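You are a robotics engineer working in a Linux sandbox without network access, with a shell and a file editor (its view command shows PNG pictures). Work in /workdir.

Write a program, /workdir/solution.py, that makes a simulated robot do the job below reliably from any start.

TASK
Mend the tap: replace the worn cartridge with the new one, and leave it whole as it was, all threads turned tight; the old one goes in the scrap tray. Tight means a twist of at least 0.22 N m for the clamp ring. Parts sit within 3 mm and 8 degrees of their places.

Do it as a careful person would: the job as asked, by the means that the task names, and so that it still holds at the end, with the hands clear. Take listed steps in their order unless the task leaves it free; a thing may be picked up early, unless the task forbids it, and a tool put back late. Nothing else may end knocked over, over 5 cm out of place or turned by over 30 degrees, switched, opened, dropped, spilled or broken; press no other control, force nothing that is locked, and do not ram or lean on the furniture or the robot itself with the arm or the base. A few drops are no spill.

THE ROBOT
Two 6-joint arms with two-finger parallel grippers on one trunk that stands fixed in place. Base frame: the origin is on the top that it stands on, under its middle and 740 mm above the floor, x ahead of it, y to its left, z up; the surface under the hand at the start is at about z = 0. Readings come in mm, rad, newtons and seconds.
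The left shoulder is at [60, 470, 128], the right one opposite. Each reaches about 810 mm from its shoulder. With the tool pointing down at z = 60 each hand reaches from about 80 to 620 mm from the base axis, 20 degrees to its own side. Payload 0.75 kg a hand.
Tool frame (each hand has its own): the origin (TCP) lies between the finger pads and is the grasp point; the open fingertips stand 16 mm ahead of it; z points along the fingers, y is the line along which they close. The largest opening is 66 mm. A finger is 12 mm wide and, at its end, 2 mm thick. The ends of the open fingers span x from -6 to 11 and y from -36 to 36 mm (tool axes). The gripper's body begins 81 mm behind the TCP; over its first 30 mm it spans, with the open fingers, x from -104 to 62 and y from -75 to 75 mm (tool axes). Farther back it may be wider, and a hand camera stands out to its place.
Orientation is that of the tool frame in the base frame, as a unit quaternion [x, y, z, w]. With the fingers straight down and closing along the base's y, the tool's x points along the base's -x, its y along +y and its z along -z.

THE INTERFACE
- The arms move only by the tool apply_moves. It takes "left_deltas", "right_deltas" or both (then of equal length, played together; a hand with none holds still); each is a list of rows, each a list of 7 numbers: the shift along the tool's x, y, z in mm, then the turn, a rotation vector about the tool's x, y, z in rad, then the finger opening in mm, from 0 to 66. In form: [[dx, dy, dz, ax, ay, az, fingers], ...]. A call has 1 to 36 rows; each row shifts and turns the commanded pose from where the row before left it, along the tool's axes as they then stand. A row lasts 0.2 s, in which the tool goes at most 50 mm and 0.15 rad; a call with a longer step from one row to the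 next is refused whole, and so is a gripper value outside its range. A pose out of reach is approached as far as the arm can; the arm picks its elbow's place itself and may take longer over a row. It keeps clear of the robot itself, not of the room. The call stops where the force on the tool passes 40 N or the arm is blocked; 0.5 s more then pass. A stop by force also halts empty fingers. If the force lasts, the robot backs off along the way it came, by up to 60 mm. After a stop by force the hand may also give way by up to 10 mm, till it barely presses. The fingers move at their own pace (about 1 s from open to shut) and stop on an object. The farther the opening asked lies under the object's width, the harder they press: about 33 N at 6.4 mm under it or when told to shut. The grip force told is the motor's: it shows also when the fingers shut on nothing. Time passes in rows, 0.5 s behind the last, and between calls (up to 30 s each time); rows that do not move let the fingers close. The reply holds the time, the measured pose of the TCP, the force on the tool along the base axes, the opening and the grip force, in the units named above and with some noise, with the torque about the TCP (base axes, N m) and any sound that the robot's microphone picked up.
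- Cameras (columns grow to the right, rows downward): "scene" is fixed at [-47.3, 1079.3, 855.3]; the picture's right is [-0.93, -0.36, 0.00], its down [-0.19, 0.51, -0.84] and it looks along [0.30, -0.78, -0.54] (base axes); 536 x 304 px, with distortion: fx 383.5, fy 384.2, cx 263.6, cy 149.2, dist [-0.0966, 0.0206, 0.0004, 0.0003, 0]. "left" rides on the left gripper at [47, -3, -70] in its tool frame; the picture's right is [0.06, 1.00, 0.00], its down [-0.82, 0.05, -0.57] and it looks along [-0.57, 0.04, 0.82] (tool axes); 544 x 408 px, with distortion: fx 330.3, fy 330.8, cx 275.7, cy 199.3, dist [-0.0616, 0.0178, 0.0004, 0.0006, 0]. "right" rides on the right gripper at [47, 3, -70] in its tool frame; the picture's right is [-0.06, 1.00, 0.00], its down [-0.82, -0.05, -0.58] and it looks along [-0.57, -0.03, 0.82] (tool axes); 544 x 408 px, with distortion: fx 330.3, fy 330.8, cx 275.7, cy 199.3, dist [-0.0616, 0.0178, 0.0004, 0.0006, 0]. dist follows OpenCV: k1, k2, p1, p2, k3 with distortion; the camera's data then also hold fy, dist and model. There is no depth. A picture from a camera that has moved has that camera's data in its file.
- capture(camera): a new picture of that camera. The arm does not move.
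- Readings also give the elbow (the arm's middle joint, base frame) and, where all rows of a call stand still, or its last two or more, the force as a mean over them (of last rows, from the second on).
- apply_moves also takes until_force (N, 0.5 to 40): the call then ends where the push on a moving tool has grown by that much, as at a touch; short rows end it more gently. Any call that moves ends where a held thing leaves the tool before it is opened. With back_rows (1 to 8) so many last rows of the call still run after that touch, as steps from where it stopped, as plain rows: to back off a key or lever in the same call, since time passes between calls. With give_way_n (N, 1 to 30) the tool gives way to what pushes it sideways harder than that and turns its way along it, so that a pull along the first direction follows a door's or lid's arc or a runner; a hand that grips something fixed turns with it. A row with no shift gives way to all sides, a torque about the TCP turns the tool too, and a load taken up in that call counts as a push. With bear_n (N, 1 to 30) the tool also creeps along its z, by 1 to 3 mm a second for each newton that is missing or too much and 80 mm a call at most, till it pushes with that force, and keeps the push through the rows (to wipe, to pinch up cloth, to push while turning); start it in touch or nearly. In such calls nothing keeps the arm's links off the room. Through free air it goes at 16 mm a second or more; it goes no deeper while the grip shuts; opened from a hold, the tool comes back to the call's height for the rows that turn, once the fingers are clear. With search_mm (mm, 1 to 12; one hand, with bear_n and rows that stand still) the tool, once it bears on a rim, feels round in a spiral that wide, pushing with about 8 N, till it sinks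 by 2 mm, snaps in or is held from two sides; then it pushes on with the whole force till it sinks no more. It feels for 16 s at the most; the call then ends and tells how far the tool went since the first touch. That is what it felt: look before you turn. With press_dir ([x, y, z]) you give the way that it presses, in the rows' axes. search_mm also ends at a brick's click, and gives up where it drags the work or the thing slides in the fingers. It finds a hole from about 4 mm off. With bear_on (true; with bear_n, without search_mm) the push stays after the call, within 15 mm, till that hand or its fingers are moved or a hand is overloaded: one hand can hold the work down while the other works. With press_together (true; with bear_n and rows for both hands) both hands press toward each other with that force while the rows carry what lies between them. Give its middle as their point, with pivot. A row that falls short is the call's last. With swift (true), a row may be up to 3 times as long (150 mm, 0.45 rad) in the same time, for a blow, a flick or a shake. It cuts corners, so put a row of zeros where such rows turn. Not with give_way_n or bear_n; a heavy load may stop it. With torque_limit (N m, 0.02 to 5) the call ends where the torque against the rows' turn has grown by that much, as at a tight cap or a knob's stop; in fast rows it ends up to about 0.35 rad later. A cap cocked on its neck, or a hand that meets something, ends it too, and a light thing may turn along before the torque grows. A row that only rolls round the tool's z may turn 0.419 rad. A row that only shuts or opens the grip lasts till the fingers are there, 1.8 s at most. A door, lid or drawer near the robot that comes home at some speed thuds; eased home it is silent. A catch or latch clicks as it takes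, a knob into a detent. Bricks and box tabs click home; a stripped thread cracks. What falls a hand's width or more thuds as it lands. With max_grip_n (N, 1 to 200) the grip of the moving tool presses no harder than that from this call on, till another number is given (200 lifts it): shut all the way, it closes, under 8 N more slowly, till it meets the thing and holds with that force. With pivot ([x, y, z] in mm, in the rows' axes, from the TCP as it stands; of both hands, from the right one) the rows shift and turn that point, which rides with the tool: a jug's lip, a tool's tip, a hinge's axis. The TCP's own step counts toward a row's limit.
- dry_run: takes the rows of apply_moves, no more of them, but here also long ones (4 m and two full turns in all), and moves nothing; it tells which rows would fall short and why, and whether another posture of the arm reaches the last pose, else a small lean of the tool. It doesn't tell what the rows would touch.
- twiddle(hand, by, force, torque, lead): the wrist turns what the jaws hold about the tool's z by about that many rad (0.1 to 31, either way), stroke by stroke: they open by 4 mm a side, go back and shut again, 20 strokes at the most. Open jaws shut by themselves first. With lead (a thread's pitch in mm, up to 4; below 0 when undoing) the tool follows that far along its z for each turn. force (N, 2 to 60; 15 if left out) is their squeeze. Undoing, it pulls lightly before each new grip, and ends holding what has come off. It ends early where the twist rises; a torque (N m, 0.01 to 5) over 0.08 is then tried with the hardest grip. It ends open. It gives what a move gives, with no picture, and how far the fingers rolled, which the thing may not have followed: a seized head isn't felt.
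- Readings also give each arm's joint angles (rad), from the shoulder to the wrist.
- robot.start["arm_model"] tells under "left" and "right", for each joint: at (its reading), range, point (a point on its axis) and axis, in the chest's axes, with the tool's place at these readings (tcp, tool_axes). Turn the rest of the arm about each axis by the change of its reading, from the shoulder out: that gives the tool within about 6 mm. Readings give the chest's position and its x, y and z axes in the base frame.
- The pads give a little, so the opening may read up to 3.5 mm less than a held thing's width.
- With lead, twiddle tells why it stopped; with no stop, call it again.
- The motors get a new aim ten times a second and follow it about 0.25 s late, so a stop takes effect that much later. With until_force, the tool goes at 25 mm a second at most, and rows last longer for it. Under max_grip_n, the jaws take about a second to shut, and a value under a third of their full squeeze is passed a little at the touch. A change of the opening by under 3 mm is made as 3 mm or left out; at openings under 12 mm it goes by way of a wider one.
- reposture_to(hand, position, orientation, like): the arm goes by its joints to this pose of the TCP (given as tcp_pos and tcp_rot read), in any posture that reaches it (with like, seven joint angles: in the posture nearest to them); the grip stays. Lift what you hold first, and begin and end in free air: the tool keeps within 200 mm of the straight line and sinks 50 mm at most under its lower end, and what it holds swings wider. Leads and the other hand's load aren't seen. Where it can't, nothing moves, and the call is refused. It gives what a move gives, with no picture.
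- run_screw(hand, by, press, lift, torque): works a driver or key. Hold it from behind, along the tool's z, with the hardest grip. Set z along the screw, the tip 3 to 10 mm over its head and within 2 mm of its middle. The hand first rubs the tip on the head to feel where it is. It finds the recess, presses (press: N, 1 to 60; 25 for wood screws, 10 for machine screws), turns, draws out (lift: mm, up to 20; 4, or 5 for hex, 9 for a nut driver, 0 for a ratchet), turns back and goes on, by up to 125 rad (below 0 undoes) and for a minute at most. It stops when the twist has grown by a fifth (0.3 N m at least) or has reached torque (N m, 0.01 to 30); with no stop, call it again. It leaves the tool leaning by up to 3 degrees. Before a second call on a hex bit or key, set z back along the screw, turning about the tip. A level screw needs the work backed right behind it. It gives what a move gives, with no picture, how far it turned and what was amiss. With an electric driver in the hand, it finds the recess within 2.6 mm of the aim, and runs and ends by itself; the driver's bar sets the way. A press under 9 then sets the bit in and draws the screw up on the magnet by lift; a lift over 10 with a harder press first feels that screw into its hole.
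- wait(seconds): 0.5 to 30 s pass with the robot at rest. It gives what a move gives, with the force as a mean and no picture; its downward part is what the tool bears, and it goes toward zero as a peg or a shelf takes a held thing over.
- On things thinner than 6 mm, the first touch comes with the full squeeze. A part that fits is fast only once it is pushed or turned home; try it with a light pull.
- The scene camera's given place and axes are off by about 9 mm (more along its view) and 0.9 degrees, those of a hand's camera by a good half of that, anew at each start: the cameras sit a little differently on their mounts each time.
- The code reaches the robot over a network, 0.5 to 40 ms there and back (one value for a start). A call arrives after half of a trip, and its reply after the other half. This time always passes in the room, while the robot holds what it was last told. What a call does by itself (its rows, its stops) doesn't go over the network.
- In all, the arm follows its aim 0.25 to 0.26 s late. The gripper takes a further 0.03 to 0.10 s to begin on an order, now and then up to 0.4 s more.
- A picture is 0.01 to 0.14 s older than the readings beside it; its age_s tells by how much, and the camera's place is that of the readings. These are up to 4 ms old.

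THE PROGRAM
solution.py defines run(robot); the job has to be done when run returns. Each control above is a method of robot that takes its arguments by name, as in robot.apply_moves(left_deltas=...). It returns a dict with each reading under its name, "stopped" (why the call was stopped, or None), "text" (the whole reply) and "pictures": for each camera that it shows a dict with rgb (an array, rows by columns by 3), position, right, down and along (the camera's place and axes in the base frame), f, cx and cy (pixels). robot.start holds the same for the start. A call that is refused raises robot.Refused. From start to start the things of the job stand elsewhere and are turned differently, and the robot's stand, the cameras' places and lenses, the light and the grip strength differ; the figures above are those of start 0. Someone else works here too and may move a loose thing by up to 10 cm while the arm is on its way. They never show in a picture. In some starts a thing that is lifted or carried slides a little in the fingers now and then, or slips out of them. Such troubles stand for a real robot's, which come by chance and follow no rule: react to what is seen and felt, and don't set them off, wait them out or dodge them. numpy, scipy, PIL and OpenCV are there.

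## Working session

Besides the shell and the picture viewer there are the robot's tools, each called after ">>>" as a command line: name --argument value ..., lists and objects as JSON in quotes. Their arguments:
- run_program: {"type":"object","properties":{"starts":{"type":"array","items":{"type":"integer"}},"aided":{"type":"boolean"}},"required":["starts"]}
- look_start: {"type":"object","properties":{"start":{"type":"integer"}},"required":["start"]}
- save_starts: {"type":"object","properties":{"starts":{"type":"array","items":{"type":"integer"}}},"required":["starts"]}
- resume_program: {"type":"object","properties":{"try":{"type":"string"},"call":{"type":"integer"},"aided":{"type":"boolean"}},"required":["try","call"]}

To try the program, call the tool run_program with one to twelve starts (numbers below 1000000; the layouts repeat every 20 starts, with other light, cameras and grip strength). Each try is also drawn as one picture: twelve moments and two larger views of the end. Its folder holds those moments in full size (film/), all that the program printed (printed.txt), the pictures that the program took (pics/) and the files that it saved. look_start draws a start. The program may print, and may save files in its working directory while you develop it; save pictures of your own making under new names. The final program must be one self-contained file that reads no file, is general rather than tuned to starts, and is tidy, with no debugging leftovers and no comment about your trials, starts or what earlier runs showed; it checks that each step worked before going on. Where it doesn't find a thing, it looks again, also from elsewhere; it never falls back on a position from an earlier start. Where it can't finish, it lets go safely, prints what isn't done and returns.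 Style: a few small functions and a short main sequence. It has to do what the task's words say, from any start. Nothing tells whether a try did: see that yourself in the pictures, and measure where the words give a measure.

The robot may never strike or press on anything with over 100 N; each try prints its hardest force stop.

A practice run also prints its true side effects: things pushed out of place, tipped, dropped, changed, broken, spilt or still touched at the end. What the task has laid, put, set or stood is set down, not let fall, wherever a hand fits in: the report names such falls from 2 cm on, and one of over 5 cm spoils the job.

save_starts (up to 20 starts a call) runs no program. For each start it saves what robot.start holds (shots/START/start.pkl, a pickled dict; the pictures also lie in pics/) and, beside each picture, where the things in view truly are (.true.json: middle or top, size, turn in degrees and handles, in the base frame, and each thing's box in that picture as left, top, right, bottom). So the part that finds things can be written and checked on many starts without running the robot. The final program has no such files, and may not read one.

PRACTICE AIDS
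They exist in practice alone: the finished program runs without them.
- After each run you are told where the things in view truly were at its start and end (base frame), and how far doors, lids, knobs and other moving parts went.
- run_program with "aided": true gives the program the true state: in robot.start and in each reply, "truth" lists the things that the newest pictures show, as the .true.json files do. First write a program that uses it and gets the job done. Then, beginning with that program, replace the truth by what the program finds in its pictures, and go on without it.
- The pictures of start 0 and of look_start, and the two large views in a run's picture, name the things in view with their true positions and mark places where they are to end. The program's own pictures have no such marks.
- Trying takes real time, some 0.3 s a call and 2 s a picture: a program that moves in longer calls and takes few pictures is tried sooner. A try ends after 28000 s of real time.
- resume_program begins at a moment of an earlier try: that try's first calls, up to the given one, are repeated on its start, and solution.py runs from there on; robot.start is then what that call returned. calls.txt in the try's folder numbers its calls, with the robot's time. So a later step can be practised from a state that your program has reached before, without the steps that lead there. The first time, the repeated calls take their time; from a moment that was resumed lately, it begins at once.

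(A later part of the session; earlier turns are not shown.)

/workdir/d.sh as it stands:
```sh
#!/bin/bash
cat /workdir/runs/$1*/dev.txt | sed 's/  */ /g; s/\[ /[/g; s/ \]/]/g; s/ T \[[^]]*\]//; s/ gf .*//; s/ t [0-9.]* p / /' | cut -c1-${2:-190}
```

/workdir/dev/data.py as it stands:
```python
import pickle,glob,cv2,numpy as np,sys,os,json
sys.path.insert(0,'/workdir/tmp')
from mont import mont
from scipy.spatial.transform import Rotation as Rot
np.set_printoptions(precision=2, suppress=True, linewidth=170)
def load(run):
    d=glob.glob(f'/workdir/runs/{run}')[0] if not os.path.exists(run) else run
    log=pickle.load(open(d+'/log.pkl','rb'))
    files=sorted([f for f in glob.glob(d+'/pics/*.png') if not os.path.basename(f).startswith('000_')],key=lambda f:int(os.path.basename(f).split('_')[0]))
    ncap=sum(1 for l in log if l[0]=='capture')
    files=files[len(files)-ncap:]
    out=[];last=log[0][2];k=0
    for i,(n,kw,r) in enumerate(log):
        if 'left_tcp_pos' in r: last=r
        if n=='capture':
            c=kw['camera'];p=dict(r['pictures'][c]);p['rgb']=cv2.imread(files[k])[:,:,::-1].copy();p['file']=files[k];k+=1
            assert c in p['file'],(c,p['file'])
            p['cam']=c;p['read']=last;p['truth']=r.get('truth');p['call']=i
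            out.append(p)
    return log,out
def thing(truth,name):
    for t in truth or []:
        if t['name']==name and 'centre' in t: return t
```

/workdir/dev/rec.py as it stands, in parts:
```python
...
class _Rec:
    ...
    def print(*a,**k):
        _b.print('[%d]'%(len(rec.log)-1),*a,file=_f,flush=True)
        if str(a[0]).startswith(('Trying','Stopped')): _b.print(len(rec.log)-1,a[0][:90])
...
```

```bash
cd /workdir && cat src/g_work.py
```

```text
# ------------------------------------------------------------------ seeing

def locate(view, part, reach, rise=3., spin=.15, tilt=0.):
    """Looks for the part near where it was; tells whether it is there."""
    spread = (reach, reach, rise, tilt, tilt, 0 if part.shape.round else spin)
    pose, score = fit_shape(view, part.shape, part.pose, spread)
    report(view.arm, part, 'locate', pose, score)  #DEV
    if score > SEEN:
        part.pose = pose
    return score > SEEN


def check_load(arm):
    """Looks how the load sits between the fingers; gives the view."""
    part, view = arm.load, arm.look()
    spread = np.array([6, 1, 8, .01, .25, 0 if part.shape.round else .12])
    for scale in (1, 2.5):
        pose, score = fit_shape(view, part.shape, arm.pose @ arm.held, scale * spread, arm.pose[:3, :3])
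        report(arm, part, 'held', pose, score)  #DEV
        if score > .8 * SEEN:
            part.pose, arm.held = pose, inverse(arm.pose) @ pose
            return view
    raise Failed(f"the {part.name} is not properly in the fingers")


def ground_is(view, part, place, colour):
    """Whether what shows of the ground around a place has that colour."""
    ground = view.colour(colour)
    view.blot(ground, carry(part.pose, part.shape.hull))
    cells = np.vstack([circle(radius, place) for radius in np.arange(part.shape.radius + 10, 0, -4)])
    seen = sample(ground, view.project(cells[~view.behind_fingers(cells)]))
    print('   ground', colour, (seen < .5).sum(), np.isfinite(seen).sum())  #DEV
    return (seen < .5).sum() < .15 * np.isfinite(seen).sum() + 5


def look_down(bench, arm, place, height):
    """Brings the camera over a place."""
    yaw = arm.bearing(place) + 1.2 * arm.sign
    eye = np.array([*place[:2], height])
    goal = arm.in_reach(aim_camera(arm, eye, eye + (.4 * np.cos(yaw), .4 * np.sin(yaw), -1)))
    travel(bench, arm, raised(goal, np.clip(bench.headroom(arm, [goal])[0] + 15, 0, 100)))


def find(bench, arm, part):
    """Finds a loose part, looking from further places until it shows."""
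    last, arm.opening = part.place * (1, 1, 0), 66.
    for offset in ((-30, 0), (-100, 0), (0, 90), (0, -90), (60, 0)):
        look_down(bench, arm, last + (*offset, 0), 270)
        view = arm.look()
        bench.note(view)
        if locate(view, part, 10, 0, .8) or locate(view, part, 120, 0, np.pi):
            return
    raise Failed(f"the {part.name} is nowhere to be seen")


def bulge(view, pose):
    """By how many mm the blue body sticks out where a cartridge at this pose has its key."""
    ray, blue = grid(4, 1.5, .25, 29.) - (18, 0, 0), view.colour("blue")
    radii = [8 * sample(blue, view.project(carry(pose @ upright(0, angle), ray))).mean() for angle in (-.45, 0, .45)]
    return radii @ np.array([-.5, 1, -.5])


def find_key(bench, arm, part):
    """Turns the cartridge's pose to the side on which its key shows from straight above."""
    for height in (200, 180, 230):
        look_down(bench, arm, part.place, height)
        view = arm.look()
        if not locate(view, part, 10, spin=.8):
            raise Failed(f"the {part.name} is no longer where it was")
        options = [part.pose @ upright(0, k * np.pi / 2) for k in range(4)]
        bulges = [bulge(view, option) for option in options]
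        print('   key', np.array(bulges))  #DEV
        part.pose = options[np.argmax(bulges)]
        if np.diff(np.sort(bulges))[-1] > .9:
            return
    raise Failed("the cartridge's key does not show")


def find_tray(bench, arm):
    """Finds the scrap tray, looking past the load if there is one; gives the view."""
    for offset in ((-30, 0), (-30, 0), (-90, 0), (30, 0), (-30, 80), (-30, -80)):
        aside = arm.inward(bench.tray) * (130 if arm.load else 0)
        arm.opening = 0. if arm.load else 66.
        look_down(bench, arm, bench.tray + aside + (*offset, 0), 380 if arm.load else 330)
        view = arm.look()
        print('   tray', spot_tray(bench, view), bench.tray, tp(arm.robot, 'tray'))  #DEV
        if spot_tray(bench, view):
            bench.note(view)
            return view
    raise Failed("the scrap tray is nowhere to be seen")


def in_tray(bench, arm):
    """Looks whether the worn cartridge is in the scrap tray."""
    return any(width > 15 and np.linalg.norm(middle - bench.tray) < 45
               for middle, _, width in patches(find_tray(bench, arm), "wood", 30))


# ---------------------------------------------------------------- handling

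def awkwardness(bench, arm, hands, part):
    """For each pose of the hand, how much it lacks in room, in reach and in the wrist's travel."""
    short = [np.linalg.norm(arm.in_reach(hand) - hand) for hand in hands]
    wound = [abs(arm.unwound(hand) - arm.bearing(hand[:3, 3])) > 2.8 for hand in hands]
    return np.maximum(bench.headroom(arm, hands, part), 0) + 10 * np.array(short) + 500 * np.array(wound)


def choose_grip(bench, arm, part):
    """The hand's pose on a loose part that suits best, for the left hand also at the tap."""
    options = [(yaw, lean) for yaw in np.radians(part.turns) for lean in (0, .3, -.3)]
    grips = [hand_down(UP * part.grip, yaw) @ frame(0, turn((0, lean, 0))) @ PAD for yaw, lean in options]
    costs = np.abs(options) @ (1, 200) + awkwardness(bench, arm, [part.pose @ grip for grip in grips], part)
    if arm is bench.left:
        costs += [500 * (abs(arm.unwound(grip) - arm.bearing(np.zeros(3))) > 2.85) for grip in grips]
    return grips[costs.argmin()]


def close_on(arm, part):
    arm.fingers(0)
    if not arm.holds(part):
        raise Failed(f"the fingers do not close on the {part.name}")
    arm.load, arm.held = part, inverse(arm.pose) @ part.pose
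    arm.held[1, 3] = 0
    check_load(arm)


def pick_up(bench, arm, part):
    """Grips a loose part, looking again at each stage of the way down."""
    if part is bench.new:
        find_key(bench, arm, part)
    arm.fingers(part.width + 26)
    grip = choose_grip(bench, arm, part)
    travel(bench, arm, raised(part.pose @ grip, 45))
    for _ in range(5):
        if not locate(arm.look(), part, 8):
            raise Failed(f"the {part.name} is no longer where it was")
        miss = gap(arm.pose, part.pose @ grip)
        if np.hypot(*miss[:2]) < 1.8 and abs(miss[2]) < 2.5:
            close_on(arm, part)
            arm.shift(UP * 50, 12)
            return
        arm.settle(part.pose @ grip, 1.2, 2)
    raise Failed(f"the hand does not get to the {part.name}")


def lower(arm, depth, push, step=3.):
    """Sinks by up to depth until the hand bears with that push, and eases off; tells whether it did."""
    top, free, asked = arm.place[2], arm.force[2], 0
    while top - arm.place[2] < depth and asked < depth + 2 * push:
        asked += step
        if not arm.shift(-UP * step, step / 2):
            return True
        st(arm, '   lower')  #DEV
        if arm.force[2] - free > push:
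            return arm.shift(UP * max(asked - top + arm.place[2], 0), 6)
    return False


def let_go(arm):
    """Opens the fingers and draws them up clear of what they held."""
    arm.load = None
    arm.fingers(arm.width + 24)
    arm.shift(UP * 50, 12)


def set_down(bench, arm, place, colour):
    """Stands the load at a place if the ground there has that colour; tells whether it did."""
    part = arm.load
    hands = [upright(place, yaw_of(arm.pose @ arm.held) + angle) @ inverse(arm.held)
             for angle in np.radians([0, 30, -30, 60, -60, 90, -90, 135, -135, 180])]
    goal = hands[np.argmin(awkwardness(bench, arm, hands, part) + np.arange(len(hands)))] @ arm.held
    for height in (70, 25):
        travel(bench, arm, raised(goal, height) @ inverse(arm.held))
        if not ground_is(check_load(arm), part, place, colour):
            return False
    arm.settle(raised(goal, 8) @ inverse(arm.held), 4, 3, 3)
    landed = lower(arm, 20, 4)
    check_load(arm)
    if not landed or np.linalg.norm((part.place - place) / (15, 15, 7)) > 1:
        return False
    let_go(arm)
    part.pose = upright((*part.place[:2], place[2]), yaw_of(part.pose))
    return True


def onto_table(bench, arm, arms):
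    """Stands the load on a free spot that the given arms reach."""
    for _ in range(4):
        spot = bench.free_spot(arm.load, arms, (-30, 130, 0) if arms == (bench.left,) else (-60, -120, 0))
        if set_down(bench, arm, spot, "table"):
            return
        bench.bare &= bench.distance(spot) > 15
    raise Failed(f"the {arm.load.name} finds no place on the table")


def into_tray(bench, arm):
    """Stands the load in the scrap tray; tells whether this arm can."""
    for _ in range(4):
        if bench.arm_for(bench.tray, arm) is not arm:
            return False
        find_tray(bench, arm)
        spot = bench.tray + UP * 4 + arm.inward(bench.tray) * np.clip(arm.distance(bench.tray) - REACH, 0, 18)
        if bench.arm_for(bench.tray, arm) is arm and set_down(bench, arm, spot, "red"):
            return True
    raise Failed(f"the {arm.load.name} does not go into the tray")


# ------------------------------------------------------------ work on the tap

def grip_on_tap(bench, arm, part):
    """Grips a part where it sits on the tap."""
    grip = hand_down((2.5, 0, part.grip))
    arm.fingers(part.width + 26)
    arm.roll_to(0)
    arm.settle(frame(part.place * UP) @ grip, 1.2, 2)
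    if locate(arm.look(), part, 3, 4, tilt=.03) and part is bench.shroud:
        arm.centre_on(part)
    close_on(arm, part)


def twist(arm):
    return -arm.torque @ arm.reading[:3, 2]


def ring_stroke(arm, ring, way, **options):
    """Grips the ring anew and turns it by one sweep of the wrist; way is 1 to undo, -1 to do up."""
    yaw = arm.bearing(np.zeros(3)) - way * SWEEP / 2
    arm.fingers(60)
    arm.roll_to(yaw)
    arm.go(hand_down(UP * (ring.seat + 2 + ring.grip), yaw) @ frame((-1, 0, 0)), 2)
    arm.fingers(0)
    st(arm, '   stroke')  #DEV
    if not arm.holds(ring):
        raise Failed("the fingers do not close on the ring")
    return arm.play([[0, 0, -.06 * way, 0, 0, -way * SWEEP / 30, 0]] * 30, **options)


def unscrew(bench, arm, ring):
    """Undoes the ring until a light pull lifts it."""
    for strokes in (5, 1, 2, 2):
        for _ in range(strokes):
            ring_stroke(arm, ring, 1)
        ring.pose = frame(UP * (ring.seat + ring.proud))
        grip_on_tap(bench, arm, ring)
        height = arm.place[2]
        for _ in range(6):
            arm.shift(UP * 6, 3)
            st(arm, '   pull')  #DEV
            if arm.place[2] > height + 6:
                return
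            if arm.force[2] < -16:
                break
        arm.load = None
    raise Failed("the ring does not come undone")


def take_off(bench, arm, part):
    """Lifts a part off the tap."""
    arm.fingers(part.width + 26)
    part.pose = frame(UP * part.seat)
    for x, z, yaw in ((2.5, 55, 0), (-15, 70, -.7), (10, 45, .5)):
        travel(bench, arm, hand_down((x, 0, part.seat + part.grip + z), yaw))
        if locate(arm.look(), part, 4, 8, tilt=.05):
            break
    else:
        part.pose = frame()
        raise Failed(f"the {part.name} does not show on the tap")
    if part is bench.ring:
        unscrew(bench, arm, part)
    else:
        grip_on_tap(bench, arm, part)
    for _ in range(3):
        arm.shift(UP * (part.clear + 4 - (arm.pose @ arm.held)[2, 3]), 6)
        st(arm, '   lift')  #DEV
        check_load(arm)
        if part.place[2] > part.clear - 8:
            return
    raise Failed(f"the {part.name} does not come off")


def ease_on(arm, offset):
    """Feels the load down onto the tap with a light push; tells whether it got all the way."""
    part = arm.load
    rest = part.seat + part.proud
    check_load(arm)
    arm.settle(frame(offset + UP * (part.entry + 7)) @ inverse(arm.held))
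    free, stalls = arm.force[2], 0
    while stalls < 3:
        height = arm.place[2]
        ahead = min((arm.pose @ arm.held)[2, 3] - rest + 6, 12)
        if not arm.wobble_down(np.clip(ahead - (arm.force[2] - free), 0, 12), 2 + stalls, twist=.04):
            break
        st(arm, '   wobble')  #DEV
        check_load(arm)
        if part.place[2] < rest + 2.5:
            return True
        stalls += height - arm.place[2] < 2
    return False


def tighten(arm, ring):
    """Does the ring up until it stops, and then on to a measured twist."""
    drag, arm.load = [], None
    for _ in range(8):
        if ring_stroke(arm, ring, -1, torque_limit=.3):
            drag.append(twist(arm))
            continue
        for _ in range(10):
            arm.play([[0, 0, 0, 0, 0, .02, 0]] + arm.still(2))
            st(arm, '   tight %.2f %s' % (twist(arm), np.array(drag)))  #DEV
            if twist(arm) > np.median(drag or [.1]) + TIGHT:
                return let_go(arm)
    raise Failed("the ring does not come tight")


def press_home(arm, part):
    """Pushes a part onto its seat: with the fingertips on its top, or else in the grip."""
    if part.press:
        let_go(arm)
        arm.fingers(part.press)
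        arm.settle(hand_down((2.8, 0, part.seat + part.shape.height + 26)), 1.2, 4)
    if not lower(arm, 16, 28 if part.proud else 14, 4):
        raise Failed(f"the hand does not get to bear on the {part.name}")
    if arm.load:
        let_go(arm)
    else:
        arm.shift(UP * 30, 12)
    if part.proud and "snap" not in arm.sounds:
        raise Failed(f"the {part.name} has not snapped home")


def put_on(bench, arm):
    """Fits the load on the tap, makes it fast and checks that it sits."""
    part, arm.sounds = arm.load, ""
    travel(bench, arm, frame(UP * (part.clear + 5)) @ inverse(arm.held))
    for offset in np.array([(0, 0, 0), (-1.2, 1.2, 0), (1.2, 1.2, 0), (-1.2, -1.2, 0), (1.2, -1.2, 0)]):
        if ease_on(arm, offset):
            break
        arm.shift(UP * (part.entry + 25 - part.place[2]), 8)
    else:
        arm.shift(UP * (part.clear - part.entry - 15), 8)
        raise Failed(f"the {part.name} does not go on")
    part.pose = frame(UP * part.seat)
    (tighten if part is bench.ring else press_home)(arm, part)
    arm.fingers(66)
    arm.roll_to(0)
    arm.settle(hand_down((2.5, 0, part.seat + part.grip + 12)), 2, 4, 2)
    if not (locate(arm.look(), part, 2, 8, .2, .1) and abs(part.place[2] - part.seat) < 3
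            and np.linalg.norm(turn_of(part.pose)) < .12):
        raise Failed(f"the {part.name} does not sit right")


# ----------------------------------------------------------------- the job

def fetch(bench, part, wanted):
    """Takes up a part, with the wanted arm if it is in its reach; gives the arm that has it."""
    arm = bench.left if part.on_tap() else bench.arm_for(part.place, wanted)
    make_way(bench, bench.other(arm))
    if part.on_tap():
        take_off(bench, arm, part)
        return arm
    find(bench, arm, part)
    if bench.arm_for(part.place, arm) is not arm and arm.distance(part.place) > REACH + 10:
        raise Failed(f"the {part.name} has got out of the {arm.side} arm's reach")
    pick_up(bench, arm, part)
    return arm


def to_table(bench, part):
    arm = fetch(bench, part, bench.left)
    onto_table(bench, arm, (arm,))
    return True


def to_tray(bench, part):
    wanted = bench.arm_for(bench.tray, bench.left)
    if np.linalg.norm(part.place - bench.tray) > 45:
        wanted = fetch(bench, part, wanted)
        if not into_tray(bench, wanted):
            return onto_table(bench, wanted, bench.arms)
    make_way(bench, bench.other(wanted))
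    if in_tray(bench, wanted):
        return True
    return find(bench, wanted, part)


def to_tap(bench, part):
    arm = fetch(bench, part, bench.left)
    if arm is not bench.left:
        return onto_table(bench, arm, bench.arms)
    put_on(bench, arm)
    return True


def recover(bench, arm):
    """Frees a hand after a failed step; what it still holds off the tap goes down on the table."""
    part, arm.load = arm.load, None
    if part:
        arm.fingers(0)
        part.pose = arm.pose @ arm.held
        if arm.holds(part) and not (part.on_tap() and part.place[2] < part.entry - 4):
            arm.load = part
            return onto_table(bench, arm, (arm,))
        if not part.on_tap():
            part.pose = upright(part.place * (1, 1, 0), yaw_of(part.pose))
    if part or arm.place[2] < 220:
        let_go(arm)


def bring(bench, step, part):
    """Repeats a step until the part is where it belongs."""
    for _ in range(9):
        print('BRING', part.name, step.__name__)  #DEV
        try:
            if step(bench, part):
                return
        except Failed as trouble:
            print(f"Trying again: {trouble}.")
            TROUBLES.append(trouble)  #DEV
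            if len(TROUBLES) > 5: raise  #DEV
            for arm in bench.arms:
                recover(bench, arm)
    raise Failed(f"the {part.name} could not be brought to its place")


def run(robot):
    bench = Bench(robot)
    steps = [(to_table, bench.lever), (to_table, bench.shroud), (to_table, bench.ring), (to_tray, bench.worn),
             (to_tap, bench.new), (to_tap, bench.ring), (to_tap, bench.shroud), (to_tap, bench.lever),
             (to_tray, bench.worn)]
    try:
        if not restore(bench, steps):  #DEV
            survey(bench)
        while steps:
            keep(bench, steps)  #DEV
            bring(bench, *steps[0])
            steps.pop(0)
    except Failed as trouble:
        print(f"Stopped, as {trouble}. Not done:", ", ".join(f"{part.name} {step.__name__}" for step, part in steps))
        return  #DEV
    for arm in bench.arms:
        make_way(bench, arm)
```

```bash
cd /workdir && cat dev/devutil.py dev/v.py dev/rec.py; cat tmp/mp.py tmp/ed.py; ls runs/025_start132* | head -50
```

```text
np.set_printoptions(precision=2, suppress=True, linewidth=200)
def show(c): return '%s %s'%(c[:3],np.degrees(c[3:6]))
def st(a,tag=''):
    P=a.pose; yaw=np.arctan2(-P[0,1],P[1,1]); t=turn_of(P[:3,:3]@hand_down((0,0,0),yaw)[:3,:3].T)
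    extra=[l for l in a.reply['text'].split('\n') if not l.startswith(('left_','right_','chest','time_s','left joints','right joints'))]
    print(tag,a.side[0],'t',a.reply['time_s'],'p',a.place,'tilt',np.degrees(t[:2]),'yaw %.1f'%np.degrees(yaw),'F',a.force,'T',a.torque,'w',a.width,'gf',a.reply[a.side+'_gripper_force'],*[e.replace('the force on the tool changed by as much as was asked','force').replace("; the commanded pose now lies on the row's line, as far along as the tool got",'') for e in extra])
TAP0=[None]
def tr(robot,*names):
    if robot.truth is None: return
    if TAP0[0] is None: TAP0[0]=np.array([t for t in robot.start['truth'] if t['name']=='chrome shroud'][0]['centre'])*[1,1,0]
    for t in robot.truth:
        if 'centre' in t and (any(n in t['name'] for n in names) or not names): print('   TRUE',t['name'],np.array(t['centre'])-TAP0[0],'yaw',t['yaw'],'tilt',t['tilt'],t['foot_top_z'],t['size'] if not names else '')
def save_state(*arms):
    import pickle
    pickle.dump(([(a.errors,a.mount,a.sightings) for a in arms],TAP0[0]),open('state.pkl','wb'))
def load_state(blob,*arms):
    import pickle,base64
    S,TAP0[0]=pickle.loads(base64.b64decode(blob))
    for a,s in zip(arms,S): a.errors,a.mount,a.sightings=s
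VERB=False
MID={'new':(-1.5,0,33.25),'worn':(-1.5,0,33.25),'lever':(-30,0,18),'shroud':(0,0,23),'ring':(0,0,17),'tray':(0,0,12.5)}
def true_pose(truth,name,tap=None):
    for t in truth or []:
        if name in t['name'] and 'centre' in t:
            return upright(np.array(t['centre'])-(TAP0[0] if tap is None else tap),np.radians(t['yaw']+90))@frame(-np.array(MID[name])),t['tilt']
    return None,None
def tp(robot,name):
    P,t=true_pose(robot.truth,name)
    return 'none' if P is None else '%s yaw %.0f tilt %d'%(P[:3,3].round(1),np.degrees(turn_of(P)[2]),t)
def report(arm,part,what,pose,score):
    truth=getattr(arm.robot,'truth',None); s=''
    if truth and TAP0[0] is not None:
        T,tilt=true_pose(truth,part.name.split()[0])
        if T is not None: s='ERR %s yaw %.0f | true tilt %d'%((pose[:3,3]+pose[:3,:3]@MID[part.name.split()[0]]-carry(T,MID[part.name.split()[0]])).round(1),np.degrees(wrap(np.arctan2(pose[1,0],pose[0,0])-turn_of(T)[2]))*(len(part.turns)<9),tilt)
    print('  ',what,part.name.split()[0],arm.side[0],'%.2f'%score,pose[:3,3].round(1),'tilt',np.degrees(pose[:2,2]).round(1),s, 'hand %s'%(inverse(arm.pose)@pose)[:3,3].round(1) if what=='held' else '')
def keep(bench,steps):
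    import pickle
    n=len(bench.left.robot.log)-1+BASE[0]
    pickle.dump(([(a.errors,a.mount,a.sightings) for a in bench.arms],TAP0[0]),open('state.pkl','wb'))
    pickle.dump(dict(arms=[(a.errors,a.mount,a.sightings,a.opening) for a in bench.arms],tap=TAP0[0],poses=[p.pose for p in bench.parts],bare=np.packbits(bench.bare),tray=bench.tray,left=len(steps),n=n),open('keep_%d.pkl'%n,'wb'))
    print('KEEP',n)
    if len(steps)==9: cv2.imwrite('map.png',np.clip(bench.heights()*.8+30*(bench.heights()>0),0,255).astype(np.uint8)[::-1,::-1]); print('tray',bench.tray,'new',bench.new.pose[:3,3])
TROUBLES=[];BASE=[0];FITS=[];CALLS=[0]
def restore(bench,steps):
    import pickle,base64
    if 'BLOB' not in globals(): return False
    S=pickle.loads(base64.b64decode(BLOB)); TAP0[0]=S['tap']; BASE[0]=S['n']
    for a,s in zip(bench.arms,S['arms']): a.errors,a.mount,a.sightings,a.opening=s
    for p,q in zip(bench.parts,S['poses']): p.pose=q
    bench.bare=np.unpackbits(S['bare'])[:bench.bare.size].reshape(bench.bare.shape)>0; bench.tray=S['tray']; del steps[:len(steps)-S['left']]
    return True
VERB=True

# ---- dev recorder ----
import pickle as _pk
class _Rec:
    def __init__(s, robot):
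        s._r=robot; s.Refused=robot.Refused; s.start=robot.start; s.log=[('start',{},s._slim(robot.start))]; s.truth=None
    def _slim(s,r):
        r=dict(r); r['pictures']={c:{k:v for k,v in p.items() if k!='rgb'} for c,p in r.get('pictures',{}).items()}; return r
    def __getattr__(s,name):
        def f(**kw):
            r=getattr(s._r,name)(**kw); s.log.append((name,kw,s._slim(r))); CALLS[0]=len(s.log)-1
            if name=='capture' and 'truth' in r: s.truth=r['truth']
            if TAP0[0] is None:
                for t in r.get('truth') or []:
                    if t['name']=='chrome shroud': TAP0[0]=np.array(t['centre'])*[1,1,0]
            if r.get('stopped') or r.get('heard'): print('      !!',(r.get('stopped') or '')[:110],r.get('heard') or '')
            return r
        return f
_run=run
import builtins as _b
def run(robot):
    global print
    for c in ('left','right'): robot.start.setdefault('pictures',{}).setdefault(c,dict(right=[1,0,0],down=[0,1,0],along=[0,0,1],position=[0,0,0]))
    rec=_Rec(robot)
    _f=open('dev.txt','w')
    def print(*a,**k):
        _b.print('[%d]'%(len(rec.log)-1),*a,file=_f,flush=True)
        if str(a[0]).startswith(('Trying','Stopped')): _b.print(len(rec.log)-1,a[0][:90])
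    try: _run(rec)
    finally: _pk.dump(rec.log,open('log.pkl','wb')); _pk.dump((FITS,TAP0[0]),open('fits.pkl','wb'))
import sys;sys.path.insert(0,'/workdir/dev')
from data import *
# mp.py cols scale crop run:call,call ...
ims=[];lab=[];crop=list(map(int,sys.argv[3].split(','))) if ',' in sys.argv[3] else None
if os.path.exists('/workdir/tmp/a.png'): os.remove('/workdir/tmp/a.png')
for a in sys.argv[4:]:
    run,calls=a.split(':'); log,P=load(run)
    for c in calls.split(','):
        Q=[p for p in P if p['cam'][0]==c[-1]] if c[-1] in 'lr' else P; c=int(c.rstrip('lr'))
        p=min(Q,key=lambda p:abs(p['call']-c+.1)); im=p['rgb'][:,:,::-1]
        if crop: im=im[crop[1]:crop[1]+crop[3],crop[0]:crop[0]+crop[2]]
        ims.append(im); lab.append(run.replace('_start','/')+' %d'%p['call'])
mont(ims,'/workdir/tmp/a.png',int(sys.argv[1]),float(sys.argv[2]),lab)
import glob
def rep(a,b,count=1):
    hits=[f for f in glob.glob('/workdir/src/*.py')+['/workdir/dev/devutil.py','/workdir/dev/rec.py'] if a in open(f).read()]
    assert len(hits)==1,(hits,a)
    s=open(hits[0]).read(); assert count==0 or s.count(a)==count,(s.count(a),a)
    open(hits[0],'w').write(s.replace(a,b))
def fn(name,text):
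    """replace a top-level function or a method"""
    import re
    for f in glob.glob('/workdir/src/*.py'):
        s=open(f).read(); m=re.search(r'^( *)(def|class) %s[(:]'%name,s,re.M)
        if m:
            e=re.search(r'\n+(?= {0,%d}\S|\Z)'%len(m[1]),s[m.end():]); text=text.strip('\n')
            open(f,'w').write(s[:m.start()]+text+s[m.end()+(e.start() if text else e.end()):]); return
    raise KeyError(name)
calls.txt
dev.txt
film
film.png
fits.pkl
keep_111.pkl
keep_168.pkl
keep_231.pkl
keep_269.pkl
keep_53.pkl
keep_83.pkl
log.pkl
map.png
pics
printed.txt
solution.py
state.pkl
```

```bash
cd /workdir && ./d.sh 025_start132 170 | awk -F'[][]' '$2>=268' | head -90
```

```text
[268] settle 2 [1.34 1.76 -0.97] [0.06 0.12 -0.24]
[269] locate new l 0.57 [0.3 -0.3 92.] tilt [0.4 -0.4] ERR [-0. 0.4 0.2] yaw 0 | true tilt 1 
[269] KEEP 269
[269] BRING ring to_tap
[273] locate ring l 0.63 [6.5 263.9 0.] tilt [0. 0.] ERR [-0.5 1.9 0.] yaw 0 | true tilt 0 
[276] locate ring l -0.27 [-1.1 264.7 -2.6] tilt [-0. 0.] 
[276] Trying again: the ring is no longer where it was.
[278] BRING ring to_tap
[280] locate ring l -0.27 [-0.9 257.2 0.] tilt [0. 0.] ERR [-10.9 -74.8 0.] yaw 0 | true tilt 0 
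[280] locate ring l 0.59 [9.4 333. 0.] tilt [0. 0.] ERR [-0.6 1. 0.] yaw 0 | true tilt 0 
[283] locate ring l 0.55 [8.3 332.2 -0.6] tilt [0. -0.] ERR [-1.7 0.2 -0.6] yaw 0 | true tilt 0 
[286] settle 3 [-0.06 -0.01 0.72] [0.11 0.08 0.14]
[287] locate ring l 0.53 [7.6 331.9 -0.6] tilt [0. -0.] ERR [-2.4 -0.1 -0.6] yaw 0 | true tilt 0 
[289] held ring l 0.53 [8.2 332.1 -0.6] tilt [-0.3 0.] ERR [-2.9 0.1 -0.6] yaw 0 | true tilt 0 hand [2.4 -0.1 25.2]
[291] !! stopped in row 6 (left hand): the held thing left the tool; the commanded pose is now the measured one 
[291] Trying again: the ring is slipping from the fingers.
[294] BRING ring to_tap
[296] locate ring l -0.20 [-10.4 224.1 -0.] tilt [0. -0.] ERR [24.6 -46.9 -5.] yaw 0 | true tilt 90 
[296] locate ring l 0.28 [-31.7 269.4 -0.] tilt [0. 0.] ERR [3.3 -1.6 -5.] yaw 0 | true tilt 90 
[299] locate ring l 0.19 [-38.5 273.2 0.6] tilt [0. 0.] ERR [-3.5 2.2 -4.4] yaw 0 | true tilt 90 
[299] Trying again: the ring is no longer where it was.
[301] BRING ring to_tap
[303] locate ring l 0.24 [-31.6 275.7 0.] tilt [-0. 0.] ERR [3.4 4.7 -5.] yaw 0 | true tilt 90 
[303] locate ring l 0.24 [-31.9 276.1 0.] tilt [0. 0.] ERR [3.1 5.1 -5.] yaw 0 | true tilt 90 
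[305] locate ring l 0.23 [-37.2 275.8 -0.] tilt [0. 0.] ERR [-2.2 4.8 -5.] yaw 0 | true tilt 90 
[305] locate ring l 0.23 [-34.8 271.2 0.] tilt [0. -0.] ERR [0.2 0.2 -5.] yaw 0 | true tilt 90 
[307] locate ring l -0.24 [-26.5 278.2 -0.] tilt [0. -0.] ERR [8.5 7.2 -5.] yaw 0 | true tilt 90 
[307] locate ring l -0.01 [88.1 282.2 -0.] tilt [0. -0.] ERR [123.1 11.2 -5.] yaw 0 | true tilt 90 
[309] locate ring l 0.28 [-31.8 268.4 -0.] tilt [0. -0.] ERR [3.2 -2.6 -5.] yaw 0 | true tilt 90 
[312] locate ring l 0.18 [-30.1 272.5 -2.9] tilt [0. 0.] ERR [4.9 1.5 -7.9] yaw 0 | true tilt 90 
[312] Trying again: the ring is no longer where it was.
[314] BRING ring to_tap
[316] locate ring l 0.24 [-39.4 268.8 0.] tilt [0. -0.] ERR [-4.4 -2.2 -5.] yaw 0 | true tilt 90 
[316] locate ring l 0.24 [-39.4 268.9 -0.] tilt [0. 0.] ERR [-4.4 -2.1 -5.] yaw 0 | true tilt 90 
[318] locate ring l 0.28 [-37. 275.9 -0.] tilt [0. 0.] ERR [-2. 4.9 -5.] yaw 0 | true tilt 90 
[321] locate ring l 0.22 [-36.5 275.8 -3.] tilt [0. -0.] ERR [-1.5 4.8 -8.] yaw 0 | true tilt 90 
[321] Trying again: the ring is no longer where it was.
[323] BRING ring to_tap
[325] locate ring l 0.24 [-32.6 279.9 -0.] tilt [0. 0.] ERR [2.4 8.9 -5.] yaw 0 | true tilt 90 
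[325] locate ring l 0.24 [-32.4 279.9 -0.] tilt [0. 0.] ERR [2.6 8.9 -5.] yaw 0 | true tilt 90 
[327] locate ring l 0.24 [-35.4 272.2 -0.] tilt [0. -0.] ERR [-0.4 1.2 -5.] yaw 0 | true tilt 90 
[327] locate ring l 0.24 [-35.4 272.2 -0.] tilt [0. 0.] ERR [-0.4 1.2 -5.] yaw 0 | true tilt 90 
[329] locate ring l -0.27 [-30.3 285.9 -0.] tilt [0. 0.] ERR [4.7 14.9 -5.] yaw 0 | true tilt 90 
[329] locate ring l -0.00 [65.6 307.2 -0.] tilt [0. 0.] ERR [100.6 36.2 -5.] yaw 0 | true tilt 90 
[331] locate ring l 0.27 [-31.6 269.1 -0.] tilt [0. 0.] ERR [3.4 -1.9 -5.] yaw 0 | true tilt 90 
[334] locate ring l 0.17 [-31.7 271.8 -3.] tilt [0. 0.] ERR [3.3 0.8 -8.] yaw 0 | true tilt 90 
[334] Trying again: the ring is no longer where it was.
[334] Stopped, as the ring is no longer where it was. Not done: ring to_tap, shroud to_tap, lever to_tap, worn cartridge to_tray
```

```bash
cd /workdir && python3 tmp/mp.py 3 1 - 025_start132:289,296,299,305,309,312; python3 - <<'E'
import pickle,numpy as np
L=pickle.load(open('/workdir/runs/'+[d for d in __import__('os').listdir('/workdir/runs') if d.startswith('025_start132')][0]+'/log.pkl','rb'))
for i in range(287,296):
    n,kw,r=L[i]
    print(i,n,len(kw.get('left_deltas',[])),np.round(kw.get('left_deltas',[[0]])[0],2),r['time_s'],r['left_tcp_pos'],r['left_width'],r['left_gripper_force'],r.get('stopped'),r.get('heard'))
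E
```

```text
Traceback (most recent call last):
  File "<stdin>", line 5, in <module>
KeyError: 'time_s'
```

View /workdir/tmp/a.png

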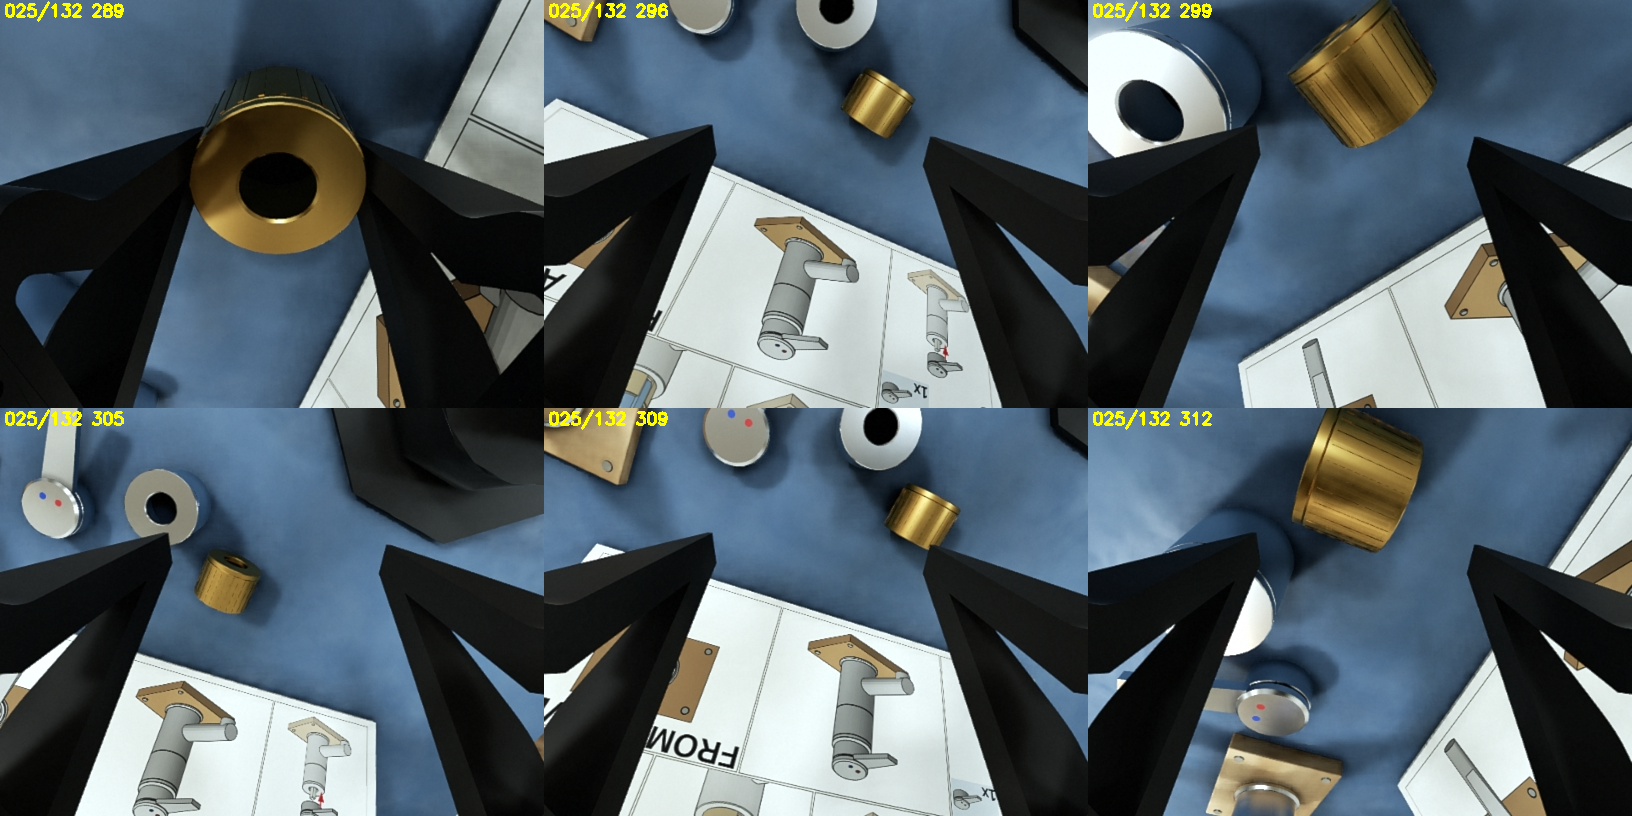

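```bash
cd /workdir && cat > tmp/lg.py <<'E'
import pickle,numpy as np,glob,sys
L=pickle.load(open(glob.glob('/workdir/runs/'+sys.argv[1]+'*')[0]+'/log.pkl','rb'))
s=sys.argv[4] if len(sys.argv)>4 else 'left'
for i in range(int(sys.argv[2]),min(len(L),int(sys.argv[3]))):
    n,kw,r=L[i]
    if n=='capture': print(i,n); continue
    print(i,n,len(kw.get(s+'_deltas',[])),np.round(kw.get(s+'_deltas',[[0]])[0],2),r['time_s'],r[s+'_tcp_pos'],r[s+'_contact_force'],r[s+'_width'],r[s+'_gripper_force'],r.get('stopped'),r.get('heard'))
E
python3 tmp/lg.py 025_start132 286 297; cat runs/025_start132*/printed.txt | tail -30
```

```text
286 apply_moves 8 [-1.14e+00  3.67e+00 -7.72e+00 -2.00e-02 -0.00e+00  0.00e+00  6.60e+01] 406.2 [312.0, 427.6, 26.1] [0.8, -1.0, 3.0] 65.9 0.1 None None
287 capture
288 apply_moves 2 [0. 0. 0. 0. 0. 0. 0.] 407.9 [311.8, 427.7, 26.1] [-0.9, -0.3, 0.8] 43.0 32.9 None None
289 capture
290 apply_moves 5 [ -0.02   0.01 -10.     0.     0.     0.     0.  ] 409.7 [305.9, 429.8, 69.1] [2.0, 0.3, -8.2] 43.0 32.9 None None
291 apply_moves 16 [-21.31  -6.06  -9.03  -0.    -0.    -0.07   0.  ] 411.8 [298.4, 316.9, 122.3] [0.9, 0.0, 0.2] 0.0 26.0 stopped in row 6 (left hand): the held thing left the tool; the commanded pose is now the measured one None
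292 apply_moves 2 [0. 0. 0. 0. 0. 0. 0.] 412.7 [298.4, 316.9, 122.3] [0.2, 0.7, 0.6] 0.0 25.6 None None
293 apply_moves 2 [ 0.  0.  0.  0.  0.  0. 24.] 414.0 [298.5, 316.9, 122.3] [2.7, -3.1, 2.8] 23.9 0.1 None None
294 apply_moves 5 [  0.03   0.1  -10.     0.     0.     0.    24.  ] 415.6 [295.6, 317.5, 166.1] [1.3, -0.1, -5.5] 23.9 0.1 None None
295 apply_moves 13 [ 1.47e+00  5.40e-01 -1.61e+00  2.00e-02  0.00e+00 -1.20e-01  6.60e+01] 418.8 [291.1, 335.9, 189.6] [-7.1, 1.9, -4.7] 66.1 0.1 None None
296 capture
276 Trying again: the ring is no longer where it was.
291 Trying again: the ring is slipping from the fingers.
299 Trying again: the ring is no longer where it was.
312 Trying again: the ring is no longer where it was.
321 Trying again: the ring is no longer where it was.
334 Trying again: the ring is no longer where it was.
334 Stopped, as the ring is no longer where it was. Not done:
```

```bash
cd /workdir && for r in runs/025_*; do echo $r; grep ' tray ' $r/dev.txt | sed 's/  */ /g' | cut -c1-90 | head -9; done 2>/dev/null | head -90
```

```text
runs/025_start127
[41] tray [ 3.92 -330.08 0. ] new [ -33.32 -185.17 0. ]
[190] tray False [ -8.73 -324.18 0. ] [ 7. -330. 0.5] yaw -32 tilt 0
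[192] tray False [ -17.63 -318.14 0. ] [ 7. -330. 0.5] yaw -32 tilt 0
[194] tray False [ 17.08 -370.29 0. ] [ 7. -330. 0.5] yaw -32 tilt 0
[196] tray True [ 4.89 -334.02 0. ] [ 7. -330. 0.5] yaw -32 tilt 0
[211] tray True [ 7.2 -332.36 0. ] [ 7. -330. 0.5] yaw -32 tilt 0
[442] tray True [ 6.61 -332.7 0. ] [ 7. -330. 0.5] yaw -32 tilt 0
runs/025_start128
[49] tray [-112.92 -188.69 0. ] new [ 34.67 -141.7 -0. ]
[197] tray True [-111.78 -188.96 0. ] [-113. -186. 0.5] yaw 115 tilt 0
[211] tray True [-112.25 -187.91 0. ] [-113. -186. 0.5] yaw 115 tilt 0
[417] tray True [-111.71 -187.66 0. ] [-113. -186. 0.5] yaw 115 tilt 0
runs/025_start129
[50] tray [ -60.28 -274.82 0. ] new [-177.7 -111.78 0. ]
[212] tray False [ -68.07 -275.64 0. ] [ -57. -273. 0.5] yaw -94 tilt 0
[214] tray True [ -63.5 -275.21 0. ] [ -57. -273. 0.5] yaw -94 tilt 0
[228] tray True [ -55.61 -275.2 0. ] [ -57. -273. 0.5] yaw -94 tilt 0
[423] tray True [ -55.26 -275.43 0. ] [ -57. -273. 0.5] yaw -94 tilt 0
runs/025_start130
[47] tray [ -94.04 -310.47 0. ] new [ -2.71 -118.77 0. ]
[195] tray False [-141.21 -299.07 0. ] [ -94. -308. 0.5] yaw 28 tilt 0
[197] tray False [-141.21 -299.07 0. ] [ -94. -308. 0.5] yaw 28 tilt 0
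[199] tray False [-103.78 -293.48 0. ] [ -94. -308. 0.5] yaw 28 tilt 0
[201] tray True [ -91.94 -309.74 0. ] [ -94. -308. 0.5] yaw 28 tilt 0
[216] tray True [ -92.89 -309.72 0. ] [ -94. -308. 0.5] yaw 28 tilt 0
[402] tray True [ -91.94 -309.86 0. ] [ -94. -308. 0.5] yaw 28 tilt 0
runs/025_start131
[77] tray [-158.98 -236.59 0. ] new [ 7.38 -165.07 -0. ]
[225] tray False [-187.64 -241.18 0. ] [-161. -234. 0.5] yaw 102 tilt 0
[227] tray False [-207.15 -240.63 0. ] [-161. -234. 0.5] yaw 102 tilt 0
[229] tray False [-206. -207.63 0. ] [-161. -234. 0.5] yaw 102 tilt 0
[231] tray True [-159.93 -234.95 0. ] [-161. -234. 0.5] yaw 102 tilt 0
[245] tray True [-161.1 -234.17 0. ] [-161. -234. 0.5] yaw 102 tilt 0
[462] tray True [-160.9 -233.79 0. ] [-161. -234. 0.5] yaw 102 tilt 0
runs/025_start132
[53] tray [-136.31 -286.86 0. ] new [-229.06 -22.66 0. ]
[211] tray False [-168.3 -285.17 0. ] [-134. -287. 0.5] yaw 20 tilt 0
[213] tray False [-168.3 -285.17 0. ] [-134. -287. 0.5] yaw 20 tilt 0
[215] tray False [-130.79 -305.07 0. ] [-134. -287. 0.5] yaw 20 tilt 0
[217] tray True [-134.29 -286.23 0. ] [-134. -287. 0.5] yaw 20 tilt 0
[231] tray True [-133.78 -287.06 0. ] [-134. -287. 0.5] yaw 20 tilt 0
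runs/025_start133
[51] tray [-107.87 -197.79 0. ] new [-23.52 120.94 0. ]
[200] tray True [-108.53 -197.91 0. ] [-107. -197. 0.5] yaw 39 tilt 0
[215] tray True [-106.34 -198.09 0. ] [-107. -197. 0.5] yaw 39 tilt 0
[398] tray True [-106.21 -197.71 0. ] [-107. -197. 0.5] yaw 39 tilt 0
runs/025_start134
[51] tray [ 24.32 -240.37 0. ] new [-114.63 -254.37 0. ]
[202] tray True [ 20.16 -230.23 0. ] [ 22. -230. 0.5] yaw 36 tilt 0
[217] tray True [ 22.97 -231.1 0. ] [ 22. -230. 0.5] yaw 36 tilt 0
[443] tray True [ 22.82 -231.41 0. ] [ 22. -230. 0.5] yaw 36 tilt 0
runs/025_start135
[46] tray [-155.89 -238.42 0. ] new [ 0.06 -155.3 0. ]
[195] tray False [-184.11 -235.82 0. ] [-161. -235. 0.5] yaw -10 tilt 0
[197] tray False [-184.11 -235.82 0. ] [-161. -235. 0.5] yaw -10 tilt 0
[199] tray False [-168.68 -215.76 0. ] [-161. -235. 0.5] yaw -10 tilt 0
[201] tray True [-157.63 -238.02 0. ] [-161. -235. 0.5] yaw -10 tilt 0
[216] tray True [-159.16 -238.4 0. ] [-161. -235. 0.5] yaw -10 tilt 0
[429] tray True [-158.92 -238.39 0. ] [-161. -235. 0.5] yaw -10 tilt 0
runs/025_start136
[75] tray [ -48.91 -235.47 0. ] new [-194.89 -234.12 -0. ]
[222] tray False [ -77.23 -216.17 0. ] [ -53. -229. 0.5] yaw -56 tilt 0
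[224] tray False [ -83.04 -216.77 0. ] [ -53. -229. 0.5] yaw -56 tilt 0
[226] tray False [ -33.73 -268.97 0. ] [ -53. -229. 0.5] yaw -56 tilt 0
[228] tray True [ -48.8 -233.18 0. ] [ -53. -229. 0.5] yaw -56 tilt 0
[240] tray True [ -50.31 -232.5 0. ] [ -53. -229. 0.5] yaw -56 tilt 0
[458] tray True [ -50.33 -232.42 0. ] [ -53. -229. 0.5] yaw -56 tilt 0
runs/025_start137
[45] tray [ 38.49 -214.81 0. ] new [-108.55 -233.31 -0. ]
[203] tray False [ 37.34 -206.12 0. ] [ 42. -211. 0.5] yaw 26 tilt 0
[205] tray False [ 35.21 -202.31 0. ] [ 42. -211. 0.5] yaw 26 tilt 0
[207] tray False [ 35.21 -202.31 0. ] [ 42. -211. 0.5] yaw 26 tilt 0
[209] tray True [ 41.59 -213.85 0. ] [ 42. -211. 0.5] yaw 26 tilt 0
[224] tray True [ 42.44 -213.21 0. ] [ 42. -211. 0.5] yaw 26 tilt 0
[440] tray True [ 42.62 -212.99 0. ] [ 42. -211. 0.5] yaw 26 tilt 0
runs/025_start138
[45] tray [ -62.74 -233.48 0. ] new [ 5.47 -119.38 -0. ]
[200] tray False [ -65.54 -226.94 0. ] [ -64. -230. 0.5] yaw 31 tilt 0
[202] tray True [ -65.19 -229.15 0. ] [ -64. -230. 0.5] yaw 31 tilt 0
[216] tray True [ -62.24 -233.03 0. ] [ -64. -230. 0.5] yaw 31 tilt 0
[411] tray True [ -61.81 -232.5 0. ] [ -64. -230. 0.5] yaw 31 tilt 0
```

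```bash
cd /workdir && python3 tmp/mp.py 4 .7 - 025_start127:190,196,211 025_start128:197 025_start130:195,201,216 025_start133:200 025_start131:225,231 025_start136:222,228 025_start137:203,209 025_start135:195,201
```

```text
(no output)
```

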